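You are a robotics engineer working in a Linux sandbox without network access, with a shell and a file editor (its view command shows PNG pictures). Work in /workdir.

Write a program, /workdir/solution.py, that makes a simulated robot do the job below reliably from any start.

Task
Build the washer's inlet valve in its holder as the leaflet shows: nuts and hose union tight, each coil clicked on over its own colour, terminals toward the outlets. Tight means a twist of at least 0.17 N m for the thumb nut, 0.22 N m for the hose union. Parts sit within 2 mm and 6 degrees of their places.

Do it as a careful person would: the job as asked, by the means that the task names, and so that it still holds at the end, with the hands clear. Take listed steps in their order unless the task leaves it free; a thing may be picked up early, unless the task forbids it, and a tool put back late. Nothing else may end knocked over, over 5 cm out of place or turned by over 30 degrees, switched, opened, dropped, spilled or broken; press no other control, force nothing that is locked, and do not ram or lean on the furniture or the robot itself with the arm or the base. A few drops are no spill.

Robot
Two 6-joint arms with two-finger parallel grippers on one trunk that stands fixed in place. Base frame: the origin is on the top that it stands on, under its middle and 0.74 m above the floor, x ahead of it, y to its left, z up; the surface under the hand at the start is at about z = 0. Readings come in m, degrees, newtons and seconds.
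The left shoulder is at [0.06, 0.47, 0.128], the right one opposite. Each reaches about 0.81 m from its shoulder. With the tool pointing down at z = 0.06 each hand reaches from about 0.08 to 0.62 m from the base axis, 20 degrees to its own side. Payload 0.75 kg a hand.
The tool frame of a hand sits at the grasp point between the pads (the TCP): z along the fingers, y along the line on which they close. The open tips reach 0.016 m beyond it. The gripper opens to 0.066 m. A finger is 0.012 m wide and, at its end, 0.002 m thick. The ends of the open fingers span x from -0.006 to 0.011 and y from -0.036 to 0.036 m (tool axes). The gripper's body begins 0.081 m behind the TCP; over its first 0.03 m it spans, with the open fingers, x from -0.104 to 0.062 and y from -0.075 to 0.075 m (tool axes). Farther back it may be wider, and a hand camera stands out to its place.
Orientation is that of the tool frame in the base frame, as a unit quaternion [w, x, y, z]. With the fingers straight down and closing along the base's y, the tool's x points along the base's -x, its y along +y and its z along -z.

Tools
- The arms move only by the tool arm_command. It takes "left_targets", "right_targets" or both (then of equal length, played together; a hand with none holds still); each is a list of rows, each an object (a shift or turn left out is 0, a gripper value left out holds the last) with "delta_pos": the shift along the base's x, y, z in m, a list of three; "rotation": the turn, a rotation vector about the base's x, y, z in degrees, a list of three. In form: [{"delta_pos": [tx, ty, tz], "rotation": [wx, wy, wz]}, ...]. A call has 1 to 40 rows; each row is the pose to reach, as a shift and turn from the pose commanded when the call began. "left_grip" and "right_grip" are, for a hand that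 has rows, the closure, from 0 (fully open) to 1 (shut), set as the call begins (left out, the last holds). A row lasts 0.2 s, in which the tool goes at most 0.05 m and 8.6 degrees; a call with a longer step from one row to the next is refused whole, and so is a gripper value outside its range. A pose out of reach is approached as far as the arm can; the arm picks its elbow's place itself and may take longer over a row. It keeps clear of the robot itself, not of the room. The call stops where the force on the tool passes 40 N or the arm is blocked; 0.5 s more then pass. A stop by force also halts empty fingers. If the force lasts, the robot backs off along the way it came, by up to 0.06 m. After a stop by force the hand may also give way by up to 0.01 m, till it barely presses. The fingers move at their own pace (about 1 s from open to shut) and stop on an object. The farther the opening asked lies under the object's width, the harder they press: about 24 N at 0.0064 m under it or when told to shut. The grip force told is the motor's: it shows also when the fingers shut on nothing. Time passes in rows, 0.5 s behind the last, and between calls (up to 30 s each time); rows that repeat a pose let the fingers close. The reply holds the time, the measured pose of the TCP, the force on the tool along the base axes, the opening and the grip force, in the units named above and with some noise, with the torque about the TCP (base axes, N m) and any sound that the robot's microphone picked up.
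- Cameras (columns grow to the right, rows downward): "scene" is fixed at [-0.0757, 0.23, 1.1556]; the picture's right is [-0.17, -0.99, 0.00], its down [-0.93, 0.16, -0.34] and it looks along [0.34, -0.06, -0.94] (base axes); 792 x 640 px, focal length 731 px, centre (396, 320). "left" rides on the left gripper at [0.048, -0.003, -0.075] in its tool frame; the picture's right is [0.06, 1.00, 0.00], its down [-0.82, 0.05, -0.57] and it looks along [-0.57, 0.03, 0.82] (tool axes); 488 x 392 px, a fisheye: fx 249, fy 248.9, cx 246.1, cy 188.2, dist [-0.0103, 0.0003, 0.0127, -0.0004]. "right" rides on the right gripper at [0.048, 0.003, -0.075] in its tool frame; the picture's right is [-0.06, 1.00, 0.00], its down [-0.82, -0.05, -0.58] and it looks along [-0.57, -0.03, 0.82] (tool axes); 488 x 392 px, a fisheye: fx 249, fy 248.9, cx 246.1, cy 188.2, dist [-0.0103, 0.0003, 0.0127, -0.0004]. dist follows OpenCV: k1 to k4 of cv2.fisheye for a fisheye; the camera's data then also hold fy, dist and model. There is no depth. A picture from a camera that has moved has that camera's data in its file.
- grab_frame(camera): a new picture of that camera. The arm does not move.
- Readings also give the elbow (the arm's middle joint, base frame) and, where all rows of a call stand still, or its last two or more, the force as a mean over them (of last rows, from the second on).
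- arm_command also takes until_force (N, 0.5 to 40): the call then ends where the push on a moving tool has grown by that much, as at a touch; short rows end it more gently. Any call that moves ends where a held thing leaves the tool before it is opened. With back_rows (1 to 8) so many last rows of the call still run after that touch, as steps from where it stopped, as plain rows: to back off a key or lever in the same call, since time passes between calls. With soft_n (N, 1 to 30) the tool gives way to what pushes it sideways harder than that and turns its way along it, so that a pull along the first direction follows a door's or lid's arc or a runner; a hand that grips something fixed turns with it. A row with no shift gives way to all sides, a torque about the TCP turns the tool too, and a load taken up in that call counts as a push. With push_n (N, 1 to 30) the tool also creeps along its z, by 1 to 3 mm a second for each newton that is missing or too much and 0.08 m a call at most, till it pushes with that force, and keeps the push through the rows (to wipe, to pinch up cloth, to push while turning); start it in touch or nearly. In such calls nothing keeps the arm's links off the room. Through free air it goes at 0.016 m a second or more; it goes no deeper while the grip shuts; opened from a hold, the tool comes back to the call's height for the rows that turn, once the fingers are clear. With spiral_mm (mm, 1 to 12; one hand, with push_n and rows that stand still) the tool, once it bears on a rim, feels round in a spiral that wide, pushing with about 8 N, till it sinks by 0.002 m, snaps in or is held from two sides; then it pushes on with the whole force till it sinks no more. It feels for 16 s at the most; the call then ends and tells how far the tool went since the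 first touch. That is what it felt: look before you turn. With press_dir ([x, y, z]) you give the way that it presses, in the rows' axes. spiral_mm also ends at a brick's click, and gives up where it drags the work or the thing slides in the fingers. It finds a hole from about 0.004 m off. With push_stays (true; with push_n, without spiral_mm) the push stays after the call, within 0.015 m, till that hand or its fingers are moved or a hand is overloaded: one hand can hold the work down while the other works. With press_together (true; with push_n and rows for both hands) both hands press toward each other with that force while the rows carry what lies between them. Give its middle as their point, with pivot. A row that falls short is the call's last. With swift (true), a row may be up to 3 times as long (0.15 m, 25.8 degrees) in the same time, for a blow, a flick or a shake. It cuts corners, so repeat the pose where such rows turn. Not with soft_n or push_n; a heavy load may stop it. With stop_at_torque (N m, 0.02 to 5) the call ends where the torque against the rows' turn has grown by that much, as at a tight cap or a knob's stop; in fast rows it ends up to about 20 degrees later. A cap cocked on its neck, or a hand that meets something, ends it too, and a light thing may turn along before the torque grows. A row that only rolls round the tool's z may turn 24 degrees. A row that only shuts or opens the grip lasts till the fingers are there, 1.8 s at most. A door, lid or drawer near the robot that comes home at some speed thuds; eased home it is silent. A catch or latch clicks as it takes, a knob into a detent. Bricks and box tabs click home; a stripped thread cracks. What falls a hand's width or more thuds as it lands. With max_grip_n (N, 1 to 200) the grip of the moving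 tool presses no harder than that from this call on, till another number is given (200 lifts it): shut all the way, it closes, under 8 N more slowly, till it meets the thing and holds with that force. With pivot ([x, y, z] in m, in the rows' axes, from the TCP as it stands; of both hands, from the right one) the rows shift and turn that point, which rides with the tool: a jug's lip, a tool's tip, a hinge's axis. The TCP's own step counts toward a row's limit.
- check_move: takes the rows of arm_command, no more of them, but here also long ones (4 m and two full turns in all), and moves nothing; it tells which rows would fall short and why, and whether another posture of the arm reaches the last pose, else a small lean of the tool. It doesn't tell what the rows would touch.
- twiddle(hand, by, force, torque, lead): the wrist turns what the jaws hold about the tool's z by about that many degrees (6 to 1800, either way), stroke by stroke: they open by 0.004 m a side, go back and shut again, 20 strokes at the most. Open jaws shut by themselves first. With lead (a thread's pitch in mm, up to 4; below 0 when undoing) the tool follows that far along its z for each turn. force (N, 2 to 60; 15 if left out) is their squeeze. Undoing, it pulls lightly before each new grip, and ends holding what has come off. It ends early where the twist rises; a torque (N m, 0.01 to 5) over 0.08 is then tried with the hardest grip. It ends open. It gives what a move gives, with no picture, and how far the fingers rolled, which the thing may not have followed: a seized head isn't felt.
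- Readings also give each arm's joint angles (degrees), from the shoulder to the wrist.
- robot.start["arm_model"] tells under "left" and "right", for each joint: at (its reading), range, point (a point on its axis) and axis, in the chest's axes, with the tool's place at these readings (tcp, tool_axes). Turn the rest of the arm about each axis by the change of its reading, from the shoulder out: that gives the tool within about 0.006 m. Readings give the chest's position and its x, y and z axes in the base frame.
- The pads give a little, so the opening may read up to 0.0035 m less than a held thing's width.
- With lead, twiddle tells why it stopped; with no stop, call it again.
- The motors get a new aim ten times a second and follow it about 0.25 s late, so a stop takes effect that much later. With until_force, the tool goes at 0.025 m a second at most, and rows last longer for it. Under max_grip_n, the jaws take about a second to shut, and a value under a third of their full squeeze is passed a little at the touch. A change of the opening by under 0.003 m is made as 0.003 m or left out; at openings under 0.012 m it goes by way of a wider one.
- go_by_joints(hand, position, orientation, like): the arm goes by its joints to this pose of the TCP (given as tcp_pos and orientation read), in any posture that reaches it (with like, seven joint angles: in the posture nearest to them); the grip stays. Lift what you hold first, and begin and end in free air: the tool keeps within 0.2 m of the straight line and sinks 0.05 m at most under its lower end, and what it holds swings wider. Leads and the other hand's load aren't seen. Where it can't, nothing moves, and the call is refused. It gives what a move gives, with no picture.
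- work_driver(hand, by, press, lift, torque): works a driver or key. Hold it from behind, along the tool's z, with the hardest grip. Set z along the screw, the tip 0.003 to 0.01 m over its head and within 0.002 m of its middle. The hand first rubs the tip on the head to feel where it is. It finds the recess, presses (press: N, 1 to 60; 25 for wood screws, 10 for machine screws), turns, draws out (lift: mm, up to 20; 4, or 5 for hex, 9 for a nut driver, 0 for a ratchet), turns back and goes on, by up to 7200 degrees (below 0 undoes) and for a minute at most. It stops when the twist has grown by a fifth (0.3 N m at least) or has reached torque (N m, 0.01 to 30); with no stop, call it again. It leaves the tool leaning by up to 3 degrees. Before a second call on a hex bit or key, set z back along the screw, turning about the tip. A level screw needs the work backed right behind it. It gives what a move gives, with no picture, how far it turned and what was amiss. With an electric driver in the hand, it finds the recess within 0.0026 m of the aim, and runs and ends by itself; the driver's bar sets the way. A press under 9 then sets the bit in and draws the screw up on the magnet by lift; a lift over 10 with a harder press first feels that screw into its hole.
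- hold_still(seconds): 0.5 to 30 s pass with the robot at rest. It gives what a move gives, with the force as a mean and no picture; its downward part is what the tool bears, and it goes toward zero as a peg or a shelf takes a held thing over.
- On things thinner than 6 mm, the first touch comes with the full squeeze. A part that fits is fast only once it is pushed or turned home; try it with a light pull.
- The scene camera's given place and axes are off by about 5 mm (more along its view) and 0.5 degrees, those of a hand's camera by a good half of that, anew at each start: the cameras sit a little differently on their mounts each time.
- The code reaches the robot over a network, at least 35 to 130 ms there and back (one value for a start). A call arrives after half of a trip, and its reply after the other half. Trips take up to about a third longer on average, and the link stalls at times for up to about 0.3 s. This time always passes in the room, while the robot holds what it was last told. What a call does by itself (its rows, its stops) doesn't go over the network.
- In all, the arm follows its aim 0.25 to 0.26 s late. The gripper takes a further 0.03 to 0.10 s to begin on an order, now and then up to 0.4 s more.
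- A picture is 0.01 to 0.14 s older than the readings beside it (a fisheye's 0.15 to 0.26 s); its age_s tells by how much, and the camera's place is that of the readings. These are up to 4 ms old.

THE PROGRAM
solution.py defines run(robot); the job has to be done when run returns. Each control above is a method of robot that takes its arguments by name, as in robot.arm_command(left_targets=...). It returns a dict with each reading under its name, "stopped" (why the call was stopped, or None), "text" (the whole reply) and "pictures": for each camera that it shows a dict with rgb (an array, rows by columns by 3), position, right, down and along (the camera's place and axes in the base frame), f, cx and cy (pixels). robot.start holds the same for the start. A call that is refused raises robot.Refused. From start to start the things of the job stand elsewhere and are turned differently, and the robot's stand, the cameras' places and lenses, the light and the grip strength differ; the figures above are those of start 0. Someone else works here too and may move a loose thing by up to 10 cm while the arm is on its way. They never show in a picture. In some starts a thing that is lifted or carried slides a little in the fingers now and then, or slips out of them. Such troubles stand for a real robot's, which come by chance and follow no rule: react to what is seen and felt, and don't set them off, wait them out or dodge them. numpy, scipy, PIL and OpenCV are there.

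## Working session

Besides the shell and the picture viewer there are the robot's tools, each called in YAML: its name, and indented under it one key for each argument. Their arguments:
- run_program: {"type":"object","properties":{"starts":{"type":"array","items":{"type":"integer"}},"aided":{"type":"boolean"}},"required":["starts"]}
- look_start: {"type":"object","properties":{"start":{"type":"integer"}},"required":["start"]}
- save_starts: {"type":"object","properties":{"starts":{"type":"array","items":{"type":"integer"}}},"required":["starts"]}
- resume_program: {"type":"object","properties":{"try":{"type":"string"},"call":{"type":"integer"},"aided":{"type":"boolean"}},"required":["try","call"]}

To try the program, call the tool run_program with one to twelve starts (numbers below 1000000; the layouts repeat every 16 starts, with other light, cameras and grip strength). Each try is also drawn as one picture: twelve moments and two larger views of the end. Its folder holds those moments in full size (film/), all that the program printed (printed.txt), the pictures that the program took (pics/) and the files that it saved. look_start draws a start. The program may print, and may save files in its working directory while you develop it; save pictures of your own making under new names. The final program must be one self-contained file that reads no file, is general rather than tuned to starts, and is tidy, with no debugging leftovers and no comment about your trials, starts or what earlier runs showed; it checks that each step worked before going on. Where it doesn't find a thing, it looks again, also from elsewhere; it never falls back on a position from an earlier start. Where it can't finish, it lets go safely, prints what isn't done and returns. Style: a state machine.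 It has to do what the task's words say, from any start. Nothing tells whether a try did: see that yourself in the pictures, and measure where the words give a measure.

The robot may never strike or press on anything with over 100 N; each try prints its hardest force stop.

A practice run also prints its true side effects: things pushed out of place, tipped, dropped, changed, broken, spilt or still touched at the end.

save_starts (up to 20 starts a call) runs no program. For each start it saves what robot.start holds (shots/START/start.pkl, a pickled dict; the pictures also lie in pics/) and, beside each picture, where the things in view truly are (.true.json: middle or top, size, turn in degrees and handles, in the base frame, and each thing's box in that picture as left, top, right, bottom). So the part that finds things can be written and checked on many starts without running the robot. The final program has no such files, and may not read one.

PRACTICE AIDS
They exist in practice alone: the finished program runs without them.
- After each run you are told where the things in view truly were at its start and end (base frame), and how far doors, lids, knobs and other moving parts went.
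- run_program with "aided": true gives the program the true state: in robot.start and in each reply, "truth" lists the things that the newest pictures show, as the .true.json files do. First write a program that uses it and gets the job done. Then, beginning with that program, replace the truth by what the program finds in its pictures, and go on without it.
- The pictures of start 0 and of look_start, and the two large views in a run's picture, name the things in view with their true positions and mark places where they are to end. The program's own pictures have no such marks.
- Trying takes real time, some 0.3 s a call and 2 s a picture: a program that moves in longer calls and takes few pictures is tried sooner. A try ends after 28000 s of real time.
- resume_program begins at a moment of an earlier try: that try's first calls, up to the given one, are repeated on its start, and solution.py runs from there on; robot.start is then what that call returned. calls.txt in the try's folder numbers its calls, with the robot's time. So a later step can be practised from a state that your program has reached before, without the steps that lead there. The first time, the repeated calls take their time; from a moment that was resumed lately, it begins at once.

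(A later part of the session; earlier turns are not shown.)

```bash
cd /workdir; cat runs/037_start46/say.txt | cut -c1-190 | sed -n 1,150p
```

```text
108/198 found holder [208.   78.1  -0.4] y-90.0 s0.72
108/198 found body [319.3 382.7  -0. ] y-88.8 s0.74
108/198 found clamp plate [ 473.8 -142.4   14.1] y101.0 s0.67
108/198 found rack [ 109.7 -156.2    0. ] y88.0 s0.79
108/198 found seal [ 107.3 -218.3   21.9] y-0.0 s0.77
108/198 found coil [ 186.7 -163.9   -0.1] y-108.7 s0.79 coil [215.8 -86.1   0.1] y-62.8 s0.76 coil [ 252.  -276.9   -0.1] y-69.0 s0.78
108/198 found hose union [ 341.9 -157.1   -0. ] y-0.0 s0.67
108/198 found thumb nut [345.3 -75.5   0.2] y-0.0 s0.78 thumb nut [271.4 -84.1   0.3] y0.0 s0.76
108/198 found guide tube [212.7 295.   -0. ] y-0.0 s0.75 guide tube [294.8 234.1  -0. ] y0.0 s0.72 guide tube [209.7 391.9  -0. ] y-0.0 s0.75
108/198 found diaphragm [ 90.4 185.2  -0. ] y0.0 s0.77 diaphragm [118.  246.8  -0. ] y0.0 s0.70 diaphragm [145.3 337.8  -0.1] y0.0 s0.73
108/198 found strainer [ 32.2 319.4   0.2] y0.0 s0.63
108/198 found plunger [112.1 -91.6   5. ] y88.0 s0.57 plunger [ 109.2 -171.6    5. ] y88.0 s0.55 plunger [ 110.5 -131.7    5. ] y88.0 s0.53
108/198 == valve body left 1.52  r 0.27 0.41 lean 9.99 9.84 tilt 0.009475 0.18
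112/235 look body [319.2 382.8  -0.1] y-88.8 s0.73 [-0.1 0.1 -0.1 | -0.0 -0.0 0.1]
116/241 gripped 0 0.0315 28.70 0.63 True [-0.1 0.2 0.1 | -0.0 -0.1 -0.2] [-0.0 0.0 0.0 | 0.0 -0.2 0.0]
120/247 SLIP valve body 1 18 [350.07 356.93  99.03]
135/275    cand body [336.8 380.9   0.2] y-92.8 s0.75 0.05832 0.80 [2.26 1.72 1.25]
135/275    cand body [336.8 380.9   0.2] y-92.8 s0.75 0.05832 0.80 [2.26 1.72 1.25]
135/275    cand body [336.9 380.8   0.3] y-92.8 s0.75 0.30 0.75 [2.26 1.71 1.25]
135/275    cand body [336.9 380.8   0.3] y-92.8 s0.75 0.30 0.75 [2.26 1.71 1.25]
135/275 found body [336.8 380.9   0.2] y-92.8 s0.75
135/275 KNOWN body [336.8 380.9   0.2] y-92.8 s0.75 0.05832 [('valve body', [0.353, 0.382, 0.024], -93.0, 0)]
135/275 == valve body left 2.49  r 0.29 0.41 lean 10.06 9.84 tilt 0.05832 0.18
138/298 look body [337.  380.8  -0.1] y-92.8 s0.71 [0.2 -0.0 -0.3 | -0.0 -0.0 -0.0]
142/304 gripped 0 0.0315 29.20 0.64 True [-0.1 0.2 0.1 | -0.1 -0.1 -0.0] [-0.0 0.0 0.0 | 0.1 -0.1 0.0]
146/312 in hand 0.57 0.57 0.0315 [0.0 -0.0 0.0 | -0.0 0.1 -0.0] [0.0 -0.0 0.0 | -0.0 0.1 -0.0]
152/320 hover 5 [0.6 -0.8 15.4 | -0.5 -0.1 -0.0]
153/322 dip [0.2 0.6 10.4 | 0.3 0.1 0.0] [-0.3, 1.1, -2.6]
158/330 down [0.7 -0.2 0.5 | 0.2 0.0 -0.0] [-1.0, 2.2, 5.2]
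164/338 placed 0.74 0.71 [0.1 -0.1 0.1 | -0.1 -0.3 0.1] [2.36 1.79 1.32]
176/363 placed 0.73 0.73 [0.0 -0.2 0.1 | -0.1 -0.2 0.1] [2.34 1.77 1.31]
176/363 rings ['red', 'yellow', 'green']
176/363 == left diaphragm left 2.68  r 0.29 0.38 lean 0.008341 0.12 tilt 0.008341 0.12
179/376 look diaphragm [ 90.6 185.4  -0.1] y-90.0 s0.74 [0.2 0.2 -0.0 | -0.0 -0.0 -0.0]
185/384 gripped 2 0.0062 6.90 0.54 True [0.1 0.0 -0.0 | -0.0 -0.0 -0.0] [-0.5 0.1 0.7 | 0.0 -1.0 0.0]
189/392 SLIP left diaphragm 10 10 [195.05 112.98  75.15]
195/398 placed 0.29 0.38 [-0.1 -0.0 0.0 | -0.1 -0.5 0.0] [0.07 0.06 0.03]
207/421 placed 0.35 0.36 [-0.1 -0.0 0.3 | -0.3 -0.5 0.0] [0.11 0.1  0.08]
207/421 !! left diaphragm: it is not home yet
209/429 down [0.3 -2.0 -0.8 | -0.1 -0.0 0.0] [2.7, -4.2, 0.4]
214/436 down [-0.9 2.8 -2.3 | -0.0 -0.0 -0.3] [0.0, -0.6, -2.0]
223/449 down [1.5 -2.8 2.4 | -0.8 -0.5 -0.0] [1.5, -0.5, 0.3]
223/449 tamped [1.5 -2.8 -2.6 | -0.8 -0.5 -0.0]
229/457 placed 0.82 0.82 [0.1 -0.2 1.5 | 0.8 -0.2 -0.0] [0.07 0.05 0.04]
229/457 == middle diaphragm left 2.70  r 0.23 0.41 lean 0.003242 0.12 tilt 0.003242 0.12
232/467 look diaphragm [118.2 246.9  -0. ] y-75.0 s0.76 [0.2 0.1 0.0 | -0.0 -0.0 0.0]
236/471 gripped 0 0.0049 22.50 0.62 True [0.3 0.0 0.0 | 0.0 0.0 0.0] [0.1 0.0 -0.1 | 0.0 0.7 -0.0]
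240/479 SLIP middle diaphragm 9 12 [194.69  71.23  77.8 ]
246/486 placed 0.83 0.83 [-0.3 -0.1 0.6 | -0.0 -1.3 -0.0] [0.05 0.05 0.03]
246/486 !! middle diaphragm: it is not home yet
250/493 down [-0.9 1.2 -3.7 | 0.1 0.2 -0.3] [2.9, -5.3, 1.0]
257/504 down [-0.6 0.6 -6.5 | 0.6 0.4 0.1] [-1.0, 4.3, -0.9]
268/521 down [1.1 -1.3 -1.5 | 0.0 -0.0 0.2] [-0.3, -0.4, 3.3]
268/521 tamped [1.1 -1.3 -6.5 | 0.0 -0.0 0.2]
268/521 !! middle diaphragm: it is not felt at its seat
274/528 placed 0.83 0.82 [-0.4 -0.2 0.3 | 1.2 -0.9 -0.0] [0.07 0.05 0.03]
274/528 !! middle diaphragm: it is not home yet
277/534 down [-0.3 0.0 -2.4 | 0.2 0.1 0.1] [-0.4, 1.8, -1.0]
279/538 down [-0.0 -0.8 -1.5 | -0.2 -0.0 0.1] [-0.4, -0.8, -0.9]
285/548 down [1.4 -2.1 -2.1 | -0.2 -0.1 0.0] [-0.1, 1.7, 5.6]
285/548 tamped [1.4 -2.1 -7.1 | -0.2 -0.1 0.0]
285/548 !! middle diaphragm: it is not felt at its seat
291/555 placed 0.83 0.82 [-0.2 -0.3 0.8 | 1.2 -1.2 -0.0] [0.07 0.06 0.05]
291/555 !! middle diaphragm: it is not home yet
291/555 KNOWN diaphragm [192.9  77.6  27.6] y-74.9 s0.70 1.69 [('valve body', [0.209, 0.079, 0.036], -90.0, 0), ('diaphragm', [0.19, 0.079, 0.035], -90.0, 0)]
291/555 KNOWN diaphragm [145.3 337.8  -0.1] y0.0 s0.73 0.009783 [('diaphragm', [0.142, 0.34, 0.008], -81.0, 0)]
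291/555 == middle diaphragm left 4.83  r 0.41 0.41 lean 1.69 0.12 tilt 1.69 0.12
294/567 look diaphragm [193.   77.5  27.6] y-134.9 s0.81 [0.2 -0.0 -0.0 | -0.0 -0.0 -0.0]
298/572 gripped 0 0.0063 8.30 0.39 True [-0.2 -0.7 0.0 | -0.0 0.0 0.0] [-0.1 -0.0 0.1 | -0.0 0.4 0.0]
302/580 in hand 0.38 0.51 0.0063 [-0.6 0.0 1.0 | 0.0 -1.4 -0.0] [-2.9 -0.1 5.7 | -0.0 -10.9 -0.0]
302/580 body 0.66 [0.1 -0.3 0.0 | -0.0 -0.0 -0.2]
304/583 hover 1 [0.6 -0.7 12.4 | -0.4 -0.1 0.1]
305/584 dip [-0.2 0.9 4.8 | 0.7 0.2 0.1] [1.1, -2.6, 0.7]
306/586 down [-0.3 -0.3 -1.7 | -0.0 0.1 -0.2] [2.1, -4.9, 4.0]
312/594 placed 0.85 0.48 [-0.4 -0.0 0.1 | -0.1 -1.3 -0.0] [0.07 0.05 0.03]
312/594 == right diaphragm left 3.41  r 0.16 0.45 lean 15.01 15.07 tilt 0.009783 0.12
315/602 look diaphragm [145.7 338.   -0.1] y-60.0 s0.88 [0.4 0.2 -0.0 | -0.0 -0.0 -0.0]
321/609 gripped 2 0.005 19.40 0.80 True [0.2 0.1 0.0 | 0.0 0.0 -0.0] [0.1 0.0 -0.1 | 0.0 0.2 0.0]
325/616 SLIP right diaphragm 10 16 [196.13  33.25 117.83]
331/623 placed 0.18 0.52 [-0.5 1.2 13.5 | -0.3 1.1 -0.0] [1.2  0.84 0.55]
343/646 placed 0.16 0.35 [-0.4 0.2 7.5 | 1.4 -0.1 -0.0] [1.18 0.82 0.53]
343/646 !! right diaphragm: it is not in its seat
357/674    cand diaphragm [263.7 116.5  14.6] y180.0 s0.83 174.33 0.83 [0.07 0.06 0.15]
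357/674    cand diaphragm [263.6 116.5  14.8] y180.0 s0.82 173.65 0.82 [0.08 0.06 0.04]
357/674    cand diaphragm [263.8 116.4  15.7] y180.0 s0.75 180.00 0.80 [0.1  0.06 0.03]
357/674    cand diaphragm [263.9 116.5  11.5] y-0.0 s0.79 1.14 0.79 [0.1  0.05 0.03]
357/674 found diaphragm [263.7 116.5  14.6] y180.0 s0.83
357/674 KNOWN diaphragm [263.7 116.5  14.6] y180.0 s0.83 174.33 [('diaphragm', [0.261, 0.118, 0.02], 46.0, 0)]
357/674 !! right diaphragm: no hand can bring it from where it is
464/882 KNOWN diaphragm [263.7 116.5  14.5] y180.0 s0.85 174.33 [('diaphragm', [0.261, 0.118, 0.02], 46.0, 0)]
464/882 !! right diaphragm: no hand can bring it from where it is
473/898 SWING [29.0, 52.0, 33.0, -7.0, 114.0, -27.0] [19.0, 2.0, 115.0, 21.0, 44.0, -47.0]
572/1086 KNOWN diaphragm [263.7 116.4  14.5] y180.0 s0.77 174.33 [('diaphragm', [0.261, 0.118, 0.02], 46.0, 0)]
572/1086 !! right diaphragm: no hand can bring it from where it is
572/1086 GAVE UP
572/1086 == left guide tube left 0.02962  r 0.33 0.38 lean 0.06214 0.12 tilt 0.06214 0.12
575/1099 look guide tube [295.  234.3  -0.2] y-60.0 s0.65 [0.3 0.2 0.0 | -0.0 0.0 -0.0]
579/1104 gripped 0 0.0155 28.70 0.58 True [0.2 -0.4 -0.0 | -0.0 -0.0 -0.0] [-0.2 -0.0 -0.1 | 0.0 -0.6 0.0]
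583/1112 SLIP left guide tube 10 10 [194.69 115.11 118.23]
589/1119 covered [0.10999999940395355]
601/1142 covered [0.10000000149011612, 0.07999999821186066, 0.10999999940395355, 0.10999999940395355]
601/1142 !! left guide tube: it is not in its seat
722/1383    cand guide tube [-2.2 60.2 16.5] y173.5 s0.46 100.81 0.46 [0.45 0.38 0.36]
722/1383 KNOWN guide tube [212.7 295.2  -0.1] y-0.0 s0.76 0.04552 [('guide tube', [0.21, 0.297, 0.021], -75.0, 0)]
722/1383 KNOWN guide tube [209.4 392.1  -0.2] y0.0 s0.73 0.06105 [('guide tube', [0.206, 0.394, 0.021], -70.0, 0)]
722/1383 == left guide tube left 0.02996  r 0.23 0.38 lean 0.04552 0.12 tilt 0.04552 0.12
726/1420 look guide tube [212.9 295.2   0. ] y-45.0 s0.69 [0.2 0.0 0.1 | -0.0 0.0 0.0]
730/1424 gripped 0 0.0158 28.60 0.58 True [0.1 0.1 0.0 | 0.0 -0.0 0.0] [-0.0 0.0 -0.4 | -0.0 -0.5 -0.0]
734/1431 in hand 0.43 0.43 0.0158 [-0.2 -0.0 0.1 | -0.1 -0.4 -0.0] [-0.2 -0.0 0.1 | -0.1 -0.4 -0.0]
734/1431 body 0.65 [-0.0 0.1 0.0 | -0.0 -0.0 -0.0]
741/1440 hover 6 [0.8 -0.6 35.0 | -0.2 -0.3 -0.0]
742/1442 dip [-0.1 0.9 26.3 | 1.0 0.2 0.2] [0.6, -1.6, 0.3]
744/1446 down [-0.4 0.6 -3.9 | 0.3 0.0 -0.1] [0.6, -3.4, 0.1]
747/1450 hover 2 [0.5 -0.3 13.0 | 0.1 -0.1 0.2]
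748/1451 dip [-0.1 1.7 9.5 | 0.8 0.3 0.2] [-0.2, 0.3, -0.2]
753/1460 down [0.4 -0.3 -0.1 | -0.1 -0.0 0.1] [0.4, -0.5, 2.1]
759/1467 covered [2.0]
759/1467 == middle guide tube left 0.64  r 0.17 0.41 lean 0.06105 0.12 tilt 0.06105 0.12
762/1473 look guide tube [209.6 392.2  -0.1] y-30.0 s0.67 [0.1 0.1 0.0 | -0.0 -0.0 -0.0]
767/1479 gripped 1 0.0164 29.20 0.61 True [0.2 0.0 0.0 | -0.0 -0.0 -0.0] [-0.1 0.0 -0.9 | 0.0 -0.9 0.0]
771/1486 SLIP middle guide tube 4 18 [241.81 326.63 139.21]
786/1513    cand guide tube [210.8 451.5  16.3] y-89.1 s0.67 101.00 0.72 [2.04 1.6  1.32]
786/1513    cand guide tube [210.5 451.5  16.4] y-88.5 s0.71 100.67 0.71 [1.94 1.52 1.26]
786/1513 found guide tube [210.8 451.5  16.3] y-89.1 s0.67
851/1647 SWING [29.0, 54.0, 28.0, -8.0, 118.0, -28.0] [19.0, 1.0, 114.0, 21.0, 47.0, -46.0]
894/1727    cand guide tube [-2.7 58.8 16.3] y179.8 s0.70 100.99 0.75 [0.41 0.35 0.33]
894/1727    cand guide tube [-2.7 59.  15.9] y-180.0 s0.70 100.09 0.70 [0.42 0.36 0.33]
894/1727 KNOWN guide tube [210.9 451.3  16.3] y-89.5 s0.69 101.01 [('guide tube', [0.208, 0.474, 0.012], 20.0, 101)]
894/1727 == middle guide tube left 3.40 relay r 0.15 0.34 lean 40.00 48.00 tilt 101.01 13.01
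896/1767 !! middle guide tube: the left arm was stopped: out of reach
911/1797    cand guide tube [210.8 451.   16.1] y-94.7 s0.76 100.95 0.76 [1.77 1.41 1.2 ]
911/1797    cand guide tube [210.  451.1  16.3] y-94.3 s0.66 101.00 0.71 [1.69 1.36 1.17]
911/1797 found guide tube [210.8 451.   16.1] y-94.7 s0.76
1018/1999 KNOWN guide tube [210.5 451.3  16.2] y-94.6 s0.68 100.94 [('guide tube', [0.208, 0.474, 0.012], 20.0, 101)]
1018/1999 == middle guide tube left 2.27 relay r 0.15 0.35 lean 40.00 54.00 tilt 100.94 6.94
1020/2039 !! middle guide tube: the left arm was stopped: out of reach
1020/2039 GAVE UP
1022/2041 == clamp plate right 1.92  r 0.53 0.56 lean 0.26 0.12 tilt 0.26 0.12
1026/2055 look clamp plate [ 473.7 -142.9   14.5] y101.0 s0.82 [-0.2 0.2 -0.1 | -0.1 -0.0 -0.0]
1031/2061 gripped 1 0.0314 28.70 0.83 True [-0.2 -0.1 0.1 | -0.0 -0.0 -0.0] [0.0 0.0 -0.1 | 0.0 0.1 0.0]
1035/2067 SLIP clamp plate 4 17 [412.19 -64.21 129.32]
1050/2095    cand clamp plate [ 472.  -145.3   14.1] y101.4 s0.70 0.0368 0.75 [1.13 0.89 0.7 ]
1050/2095    cand clamp plate [ 471.9 -145.3   14.5] y101.3 s0.72 1.01 0.72 [1.13 0.89 0.7 ]
1050/2095    cand clamp plate [ 471.8 -145.1   14.5] y101.4 s0.72 0.95 0.72 [1.13 0.89 0.7 ]
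1050/2095    cand clamp plate [ 471.7 -145.4   14.8] y101.4 s0.71 1.02 0.71 [1.13 0.89 0.7 ]
1050/2095 found clamp plate [ 472.  -145.3   14.1] y101.4 s0.70
1157/2299 KNOWN clamp plate [ 471.8 -145.5   14.3] y101.4 s0.72 0.07367 [('clamp plate', [0.469, -0.144, 0.016], -79.0, 0)]
1157/2299 == clamp plate right 1.92  r 0.52 0.56 lean 0.07367 0.12 tilt 0.07367 0.12
1161/2342 look clamp plate [ 471.7 -145.5   14.6] y101.3 s0.83 [-0.0 0.0 0.3 | -0.0 -0.0 -0.0]
1171/2354 gripped 6 0.0314 29.00 0.79 True [-0.3 0.0 0.1 | -0.0 -0.0 -0.1] [0.0 0.0 -0.1 | 0.0 0.1 0.0]
```

View /workdir/runs/037_start46/film.png

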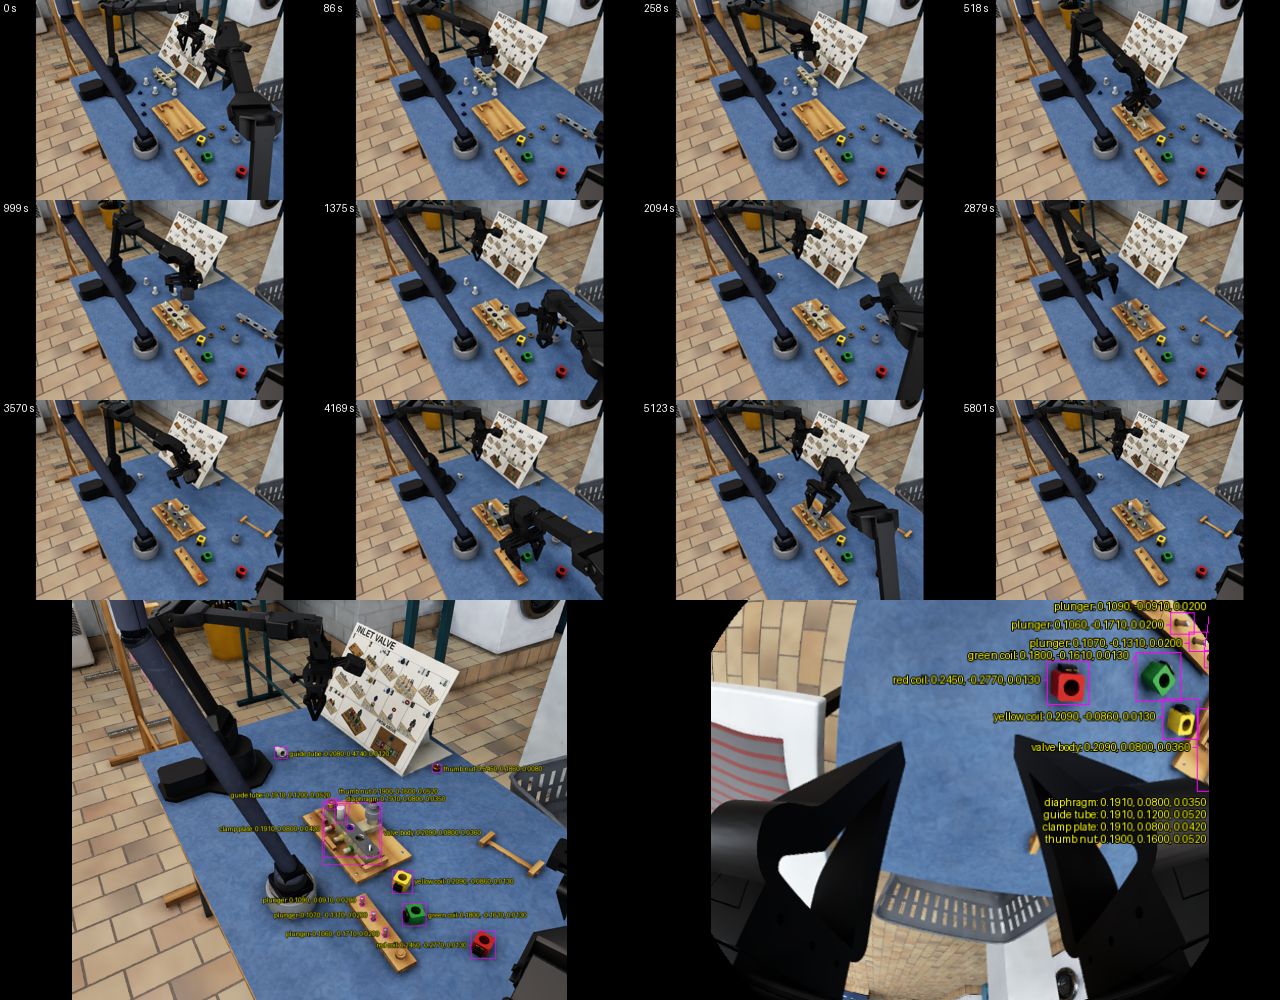

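```bash
cd /workdir; cat runs/037_start46/say.txt | sed -n '151,$p' | grep -v "regrip\|stroke\|tighten\|hover\| dip\| down \| body " | awk '/cand/{c++; if(c>2) next} !/cand/{c=0} {print}' | cut -c1-175
```

```text
1175/2362 in hand 0.74 0.74 0.0314 [-0.0 0.0 0.0 | 0.0 -0.1 0.0] [-0.0 0.0 0.0 | 0.0 -0.1 0.0]
1227/2435 placed 0.50 0.63 [-0.0 -0.0 8.5 | -0.3 -1.0 -0.0] [2.04 1.55 1.2 ]
1240/2465 placed 0.41 0.35 [0.7 0.8 0.3 | 0.2 -2.4 0.0] [1.86 1.43 1.2 ]
1240/2465 == left thumb nut right 1.38 relay r 0.44 0.55 lean 0.02247 1.909e-06 tilt 0.02247 1.909e-06
1244/2478 look thumb nut [271.6 -84.2   0.6] y30.0 s0.76 [0.2 0.1 -0.1 | 0.0 -0.0 0.0]
1244/2478 flipped 0.41
1249/2483 gripped 1 0.0206 28.80 0.71 True [-0.2 0.2 -0.0 | 0.0 -0.0 0.0] [-0.6 -0.0 0.7 | -0.0 -0.9 -0.0]
1253/2490 SLIP left thumb nut 7 13 [340.91  -2.01 126.78]
1268/2517    cand thumb nut [257.5 103.3  23.8] y30.7 s0.44 87.24 0.44 [0.04 0.04 0.12]
1277/2548 SWING [29.0, 55.0, 25.0, -8.0, 119.0, -28.0] [19.0, 1.0, 114.0, 21.0, 47.0, -46.0]
1376/2737    cand thumb nut [263.9 116.4  26.3] y179.5 s0.49 165.55 0.49 [0.16 0.09 0.04]
1376/2737    cand thumb nut [484.4 455.7   0. ] y0.0 s0.43 0.0001589 0.48 [1.09 0.65 0.33]
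1376/2737 found thumb nut [263.9 116.4  26.3] y179.5 s0.49
1376/2737    cand guide tube [-2.8 58.1 15.4] y-173.3 s0.66 99.24 0.66 [0.41 0.35 0.34]
1376/2737    cand guide tube [-2.6 55.6 16.3] y-174.2 s0.52 101.00 0.57 [0.42 0.36 0.35]
1376/2737 KNOWN thumb nut [345.6 -75.5   0.4] y0.0 s0.80 0.03052 []
1376/2737 KNOWN thumb nut [263.9 116.4  26.3] y179.5 s0.49 165.55 [('diaphragm', [0.261, 0.118, 0.02], 46.0, 0)]
1376/2737 == left thumb nut left 4.68 relay r 0.41 0.34 lean 46.00 48.00 tilt 165.55 100.45
1379/2773 look thumb nut [266.5 117.   26.3] y15.0 s0.34 [2.6 0.6 -0.0 | 0.0 -0.0 -0.0]
1379/2773 flipped 0.36
1379/2773 !! left thumb nut: it is no longer where it was
1502/3025    cand thumb nut [263.7 116.6  27. ] y179.6 s0.51 164.57 0.51 [0.22 0.1  0.05]
1502/3025    cand thumb nut [ 106.9 -218.2   12.5] y-0.0 s0.51 1.19 0.51 [1. 1. 1.]
1502/3025 KNOWN thumb nut [345.5 -75.5   0.4] y0.0 s0.80 0.03432 []
1502/3025 == left thumb nut right 1.38 relay r 0.49 0.55 lean 0.03432 1.909e-06 tilt 0.03432 1.909e-06
1505/3061 look thumb nut [345.6 -75.5   0.3] y60.0 s0.79 [0.1 0.0 -0.1 | 0.0 -0.0 0.0]
1505/3061 flipped 0.45
1510/3066 gripped 1 0.0207 29.40 0.73 True [-0.3 0.2 -0.0 | 0.0 -0.0 0.0] [-0.5 -0.0 0.5 | 0.0 -1.3 -0.0]
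1514/3073 in hand 0.78 0.78 0.0207 [-0.2 -0.0 0.2 | -0.0 -0.5 -0.0] [-0.2 -0.0 0.2 | -0.0 -0.5 -0.0]
1524/3089 relayed thumb nut [342.7  -1.2  -0. ] y59.9 s0.81 [0.7 0.8 -0.0 | 0.0 -0.0 -0.0]
1524/3089 KNOWN thumb nut [342.7  -1.2  -0. ] y59.9 s0.80 0.00358 []
1524/3089 == left thumb nut left 1.38  r 0.55 0.34 lean 0.00358 0.12 tilt 0.00358 0.12
1528/3101 look thumb nut [343.4  -1.4  -0.1] y-60.1 s0.74 [0.7 -0.3 -0.1 | -0.0 -0.0 -0.0]
1528/3101 flipped 0.37
1532/3105 gripped 0 0.0207 28.80 0.66 True [0.4 -0.1 -0.0 | -0.0 -0.0 -0.0] [-0.4 -0.0 0.4 | -0.0 -0.9 0.0]
1536/3113 in hand 0.71 0.71 0.0207 [-0.5 0.0 0.9 | 0.0 -0.2 0.0] [-0.5 0.0 0.9 | 0.0 -0.2 0.0]
1640/3308 placed 0.68 0.68 [0.2 0.4 0.3 | 0.8 -0.8 -0.0] [0.89 0.46 0.07]
1640/3308 !! right thumb nut: not found
1747/3505    cand thumb nut [263.5 116.6  27.8] y-179.9 s0.44 167.10 0.44 [0.19 0.13 0.07]
1747/3505 found thumb nut [263.5 116.6  27.8] y-179.9 s0.44
1747/3505 KNOWN thumb nut [263.5 116.6  27.8] y-179.9 s0.44 167.10 [('diaphragm', [0.261, 0.118, 0.02], 46.0, 0)]
1747/3505 == right thumb nut left 2.78 relay r 0.41 0.34 lean 46.00 34.00 tilt 167.10 87.12
1751/3547 look thumb nut [263.5 118.9  27.7] y89.9 s0.38 [-0.1 2.4 -0.0 | -0.0 -0.0 -0.0]
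1751/3547 flipped 0.32
1758/3555 !! right thumb nut: the fingers did not get it
1774/3591 forgot diaphragm [263.6 116.5  14.5] y180.0 s0.15
1774/3591    cand thumb nut [263.8 107.6  25.6] y-180.0 s0.52 177.69 0.52 [0.08 0.06 0.13]
1774/3591    cand diaphragm [263.7 108.1  15.7] y180.0 s0.81 180.00 0.86 [0.11 0.06 0.04]
1774/3591 found diaphragm [263.7 108.1  15.7] y180.0 s0.81
1839/3745 SWING [29.0, 54.0, 26.0, -8.0, 119.0, -28.0] [19.0, 1.0, 114.0, 21.0, 47.0, -46.0]
1882/3825    cand thumb nut [484.3 455.9  -0. ] y0.0 s0.42 0.0002653 0.47 [1.09 0.65 0.33]
1882/3825    cand thumb nut [263.8 108.5  26.1] y179.5 s0.47 166.17 0.47 [1. 1. 1.]
1882/3825 found thumb nut [193.4 157.9  45.3] y-0.0 s0.42
1882/3825    cand guide tube [-2.8 58.1 15.1] y-173.2 s0.67 99.07 0.67 [0.41 0.34 0.35]
1882/3825    cand guide tube [-2.3 55.4 16.3] y-174.3 s0.50 101.00 0.55 [0.41 0.36 0.34]
1882/3825 KNOWN thumb nut [193.4 157.9  45.3] y-0.0 s0.42 3.98 []
1882/3825 == right thumb nut left 2.58  r 0.34 0.49 lean 3.98 0.12 tilt 3.98 0.12
1886/3866 look thumb nut [193.4 157.8  45.2] y-134.9 s0.54 [-0.0 -0.1 -0.1 | -0.0 -0.0 0.0]
1886/3866 flipped 0.28
1891/3871 gripped 1 0.0204 29.30 0.35 False [-0.1 -0.3 -0.0 | 0.0 -0.0 -0.0] [-0.3 0.1 0.8 | 0.0 2.8 0.0]
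1893/3877 !! right thumb nut: it slipped out of the fingers
1893/3877 GAVE UP
1896/3881 == strainer left 1.52  r 0.15 0.44 lean 14.98 15.09 tilt 0.04706 0.12
1899/3888 look strainer [ 32.4 319.4   0.6] y-105.0 s0.59 [0.0 -0.0 -0.0 | -0.0 0.0 -0.0]
1903/3892 gripped 0 0.0107 29.40 0.51 True [0.1 -0.0 -0.0 | -0.0 0.0 -0.0] [-0.6 -0.0 0.6 | 0.0 -1.1 0.0]
1907/3901 SLIP strainer 13 18 [258.15  73.52 139.51]
1913/3908 placed 0.41 0.45 [-0.2 -0.2 2.1 | 0.5 -0.5 -0.0] [1.68 1.28 0.91]
1925/3931 placed 0.34 0.27 [-0.7 -0.4 -0.2 | -0.8 1.8 0.0] [1.51 1.12 0.8 ]
1925/3931 !! strainer: it is not in its seat
1939/3959 forgot diaphragm [263.9 107.4  15.6] y180.0 s0.03
1939/3959    cand diaphragm [295.8 134.5  11.8] y50.0 s0.65 113.01 0.70 [0.1  0.11 0.15]
1939/3959    cand diaphragm [295.8 134.5  11.9] y50.0 s0.67 113.89 0.67 [0.1  0.1  0.14]
1939/3959 found diaphragm [295.8 134.5  11.8] y50.0 s0.65
2046/4185    cand guide tube [-2.7 60.  16.5] y173.5 s0.44 100.66 0.44 [0.5  0.42 0.37]
2046/4185    cand strainer [ 69.2 196.8   8.3] y170.1 s0.58 75.01 0.63 [0.37 0.49 0.87]
2046/4185 found strainer [ 69.2 196.8   8.3] y170.1 s0.58
2046/4185 KNOWN strainer [ 69.2 196.8   8.3] y170.1 s0.58 75.01 [('inlet strainer', [0.054, 0.2, 0.012], -109.0, 76)]
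2046/4185 == strainer left 0.47 relay r 0.27 0.35 lean 34.00 42.00 tilt 75.01 0.99
2051/4228 look strainer [ 68.9 196.5   8.3] y169.9 s0.47 [-0.3 -0.3 -0.0 | -0.1 -0.0 -0.4]
2059/4238 gripped 2 0.0226 28.80 0.38 True [0.1 -0.0 0.0 | -0.0 0.0 -0.2] [0.1 -0.0 -0.1 | -0.0 -0.1 0.0]
2064/4253 in hand 0.54 0.54 0.0226 [-0.0 -0.0 0.1 | -0.1 0.6 0.1] [-0.0 -0.0 0.1 | -0.1 0.6 0.1]
2083/4290    cand strainer [357.3 284.6   0.1] y-0.0 s0.62 0.01035 0.67 [0.27 0.49 1.03]
2083/4290    cand strainer [357.3 284.6   0.1] y-0.0 s0.62 0.01035 0.67 [0.27 0.49 1.03]
2083/4290 found strainer [357.3 284.6   0.1] y-0.0 s0.62
2148/4436 SWING [29.0, 54.0, 25.0, -8.0, 119.0, -28.0] [19.0, 1.0, 114.0, 21.0, 47.0, -46.0]
2191/4516    cand guide tube [-2.9 58.2 15.5] y-173.6 s0.68 100.06 0.68 [0.41 0.35 0.34]
2191/4516    cand guide tube [-2.6 55.5 16.3] y-174.3 s0.52 101.00 0.57 [0.42 0.36 0.34]
2191/4516 KNOWN strainer [357.3 284.8   0.1] y-0.0 s0.66 0.01804 [('inlet strainer', [0.354, 0.286, 0.014], 79.0, 0)]
2191/4516 == strainer left 0.78  r 0.35 0.44 lean 0.01804 0.12 tilt 0.01804 0.12
2195/4554 look strainer [357.1 284.8   0.1] y-60.0 s0.63 [-0.2 0.0 -0.0 | -0.0 -0.0 -0.0]
2199/4558 gripped 0 0.0112 29.40 0.47 True [0.3 -0.0 -0.0 | -0.0 -0.0 -0.0] [-0.2 0.0 -0.1 | -0.0 -0.8 -0.0]
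2203/4566 in hand 0.56 0.56 0.0112 [-0.1 -0.1 0.8 | -0.0 1.1 0.0] [-0.1 -0.1 0.8 | -0.0 1.1 0.0]
2218/4587 placed 0.66 0.64 [-0.0 -0.7 0.1 | -0.0 -0.4 -0.0] [0.28 0.48 1.11]
2218/4587 == seal right 1.97 relay r 0.26 0.55 lean 0.005761 1.909e-06 tilt 0.005761 1.909e-06
2222/4600 look seal [ 107.4 -218.4   21.5] y105.0 s0.71 [0.1 -0.0 -0.1 | 0.0 -0.0 -0.0]
2226/4604 gripped 0 0.0229 8.20 0.67 True [-0.4 -0.2 -0.0 | 0.0 -0.0 -0.0] [-0.2 0.0 0.4 | 0.0 -0.6 0.0]
2230/4612 in hand 0.73 0.73 0.0229 [-0.2 -0.1 0.5 | -0.0 -1.4 -0.0] [-0.2 -0.1 0.5 | -0.0 -1.4 -0.0]
2240/4630 relayed seal [341.5  -1.9  -0. ] y59.9 s0.82 [-0.5 0.1 -0.0 | 0.0 -0.0 0.0]
2240/4630 == seal left 1.71  r 0.55 0.44 lean 0.001153 0.12 tilt 0.001153 0.12
2244/4641 look seal [341.9  -1.7  -0.1] y-45.1 s0.81 [0.4 0.1 -0.1 | 0.0 -0.0 0.0]
2253/4652 gripped 5 0.0204 2.80 0.67 True [0.2 -0.0 -0.0 | -0.0 0.0 -0.0] [-0.7 0.1 1.3 | 0.0 -1.7 -0.0]
2257/4658 SLIP seal 2 10 [322.55  15.82 116.78]
2272/4685    cand seal [335.4  10.1  -1.6] y-0.0 s0.85 0.28 0.85 [2.32 0.82 0.37]
2272/4685    cand seal [335.   10.5  -0.1] y-0.0 s0.79 0.001006 0.84 [2.31 0.82 0.4 ]
2272/4685 found seal [335.4  10.1  -1.6] y-0.0 s0.85
2379/4897 KNOWN seal [335.   10.7  -1.1] y-0.0 s0.81 0.28 [('seal ring', [0.332, 0.012, 0.003], -54.0, 0)]
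2379/4897 == seal left 1.48  r 0.54 0.44 lean 0.28 0.12 tilt 0.28 0.12
2383/4935 look seal [335.   10.6  -1. ] y-45.0 s0.85 [0.0 -0.0 0.1 | -0.0 -0.0 -0.0]
2387/4940 gripped 0 0.0207 2.10 0.77 True [-0.0 0.1 -0.0 | -0.0 -0.0 0.0] [-0.5 0.0 0.9 | -0.0 -1.6 0.0]
2391/4946 in hand 0.66 0.66 0.0207 [-0.0 0.0 0.1 | -0.0 -0.2 0.0] [-0.0 0.0 0.1 | -0.0 -0.2 0.0]
2391/4946 play 0.66 [ 0.26 -0.46 -0.  ]
2410/4972 placed 0.51 0.66 [0.3 0.8 3.8 | 0.0 1.3 0.0] [1.68 0.44 0.15]
2422/4995 placed 0.55 0.60 [0.5 -0.0 -0.5 | 0.6 -1.4 -0.0] [1.83 0.55 0.24]
2422/4995 == hose union right 0.39 relay r 0.42 0.55 lean 0.19 1.207e-06 tilt 0.19 1.207e-06
2426/5007 look hose union [ 341.6 -157.1    0. ] y45.0 s0.55 [-0.4 0.1 0.2 | 0.0 0.0 -0.0]
2430/5012 gripped 0 0.0339 29.10 0.49 True [-0.1 0.2 0.1 | 0.0 0.0 -0.0] [0.1 0.0 -0.4 | 0.0 -0.2 -0.0]
2434/5018 SLIP hose union 1 13 [ 338.8  -159.07  115.69]
2449/5045    cand hose union [ 322.9 -191.5   22.9] y60.2 s0.65 107.30 0.65 [1.64 1.3  1.06]
2449/5045    cand hose union [ 323.1 -191.    23.1] y59.9 s0.58 110.99 0.63 [1.63 1.28 1.05]
2449/5045 found hose union [ 322.9 -191.5   22.9] y60.2 s0.65
2556/5263 KNOWN hose union [ 322.7 -191.4   22.8] y60.4 s0.62 107.31 []
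2556/5263 == hose union right 5.24 relay r 0.38 0.37 lean 26.00 54.00 tilt 107.31 27.31
2560/5308 look hose union [ 322.8 -191.5   22.8] y60.5 s0.49 [0.0 -0.1 -0.1 | -0.0 -0.0 0.1]
2564/5313 gripped 0 0.0341 29.00 0.45 True [0.2 -0.4 0.0 | 0.0 -0.0 -0.1] [0.0 0.0 0.1 | 0.0 0.5 -0.0]
2569/5330 in hand 0.23 0.35 0.0341 [0.2 0.0 -0.5 | -0.0 0.4 0.0] [2.7 0.0 -0.2 | -0.0 11.1 -0.0]
2589/5369    cand hose union [ 334.4 -223.8   -0.1] y-0.0 s0.59 0.02846 0.64 [1.18 0.92 0.75]
2589/5369    cand hose union [ 334.4 -223.8   -0.1] y-0.0 s0.59 0.02846 0.64 [1.18 0.92 0.75]
2589/5369 found hose union [ 334.4 -223.8   -0.1] y-0.0 s0.59
2598/5401 SWING [29.0, 53.0, 27.0, -8.0, 118.0, -28.0] [19.0, 1.0, 114.0, 21.0, 47.0, -46.0]
2697/5589    cand guide tube [-2.5 58.2 15.1] y-173.0 s0.68 98.20 0.68 [0.46 0.39 0.34]
2697/5589    cand guide tube [-2.4 56.1 16.3] y-174.3 s0.55 101.00 0.60 [0.44 0.39 0.35]
2697/5589 KNOWN hose union [ 334.6 -223.7   -0.3] y0.0 s0.65 0.04784 []
2697/5589 == hose union right 0.39 relay r 0.37 0.55 lean 0.04784 1.207e-06 tilt 0.04784 1.207e-06
2701/5629 look hose union [ 334.7 -223.6   -0.1] y45.0 s0.58 [0.1 0.1 0.2 | -0.0 0.0 0.0]
2705/5634 gripped 0 0.0342 28.40 0.54 True [-0.6 -0.3 0.1 | -0.0 0.0 -0.0] [0.1 0.0 -0.4 | 0.0 -0.2 -0.0]
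2709/5642 in hand 0.61 0.61 0.0342 [-0.1 -0.0 -0.0 | 0.0 -0.1 -0.0] [-0.1 -0.0 -0.0 | 0.0 -0.1 -0.0]
2718/5656 relayed hose union [343.6  -1.1   0.1] y44.9 s0.59 [1.6 0.9 0.1 | -0.0 0.0 0.0]
2718/5656 KNOWN hose union [343.6  -1.1   0.1] y44.9 s0.65 0.0103 []
2718/5656 == hose union left 0.39  r 0.55 0.44 lean 0.0103 0.12 tilt 0.0103 0.12
2722/5668 look hose union [343.7  -0.6   0.2] y-45.1 s0.56 [0.1 0.5 0.2 | -0.0 0.0 -0.0]
2731/5679 gripped 5 0.0346 28.80 0.52 True [-0.3 0.5 0.1 | 0.0 0.0 -0.0] [0.2 0.0 -0.3 | 0.0 -0.1 0.0]
2735/5686 in hand 0.59 0.59 0.0346 [-0.0 0.0 -0.1 | 0.0 -0.3 0.0] [-0.0 0.0 -0.1 | 0.0 -0.3 0.0]
2801/5795 placed 0.39 0.41 [-0.5 0.2 0.1 | 0.4 0.9 -0.0] [0.88 0.71 0.64]
2801/5795 !! The valve is built.
```

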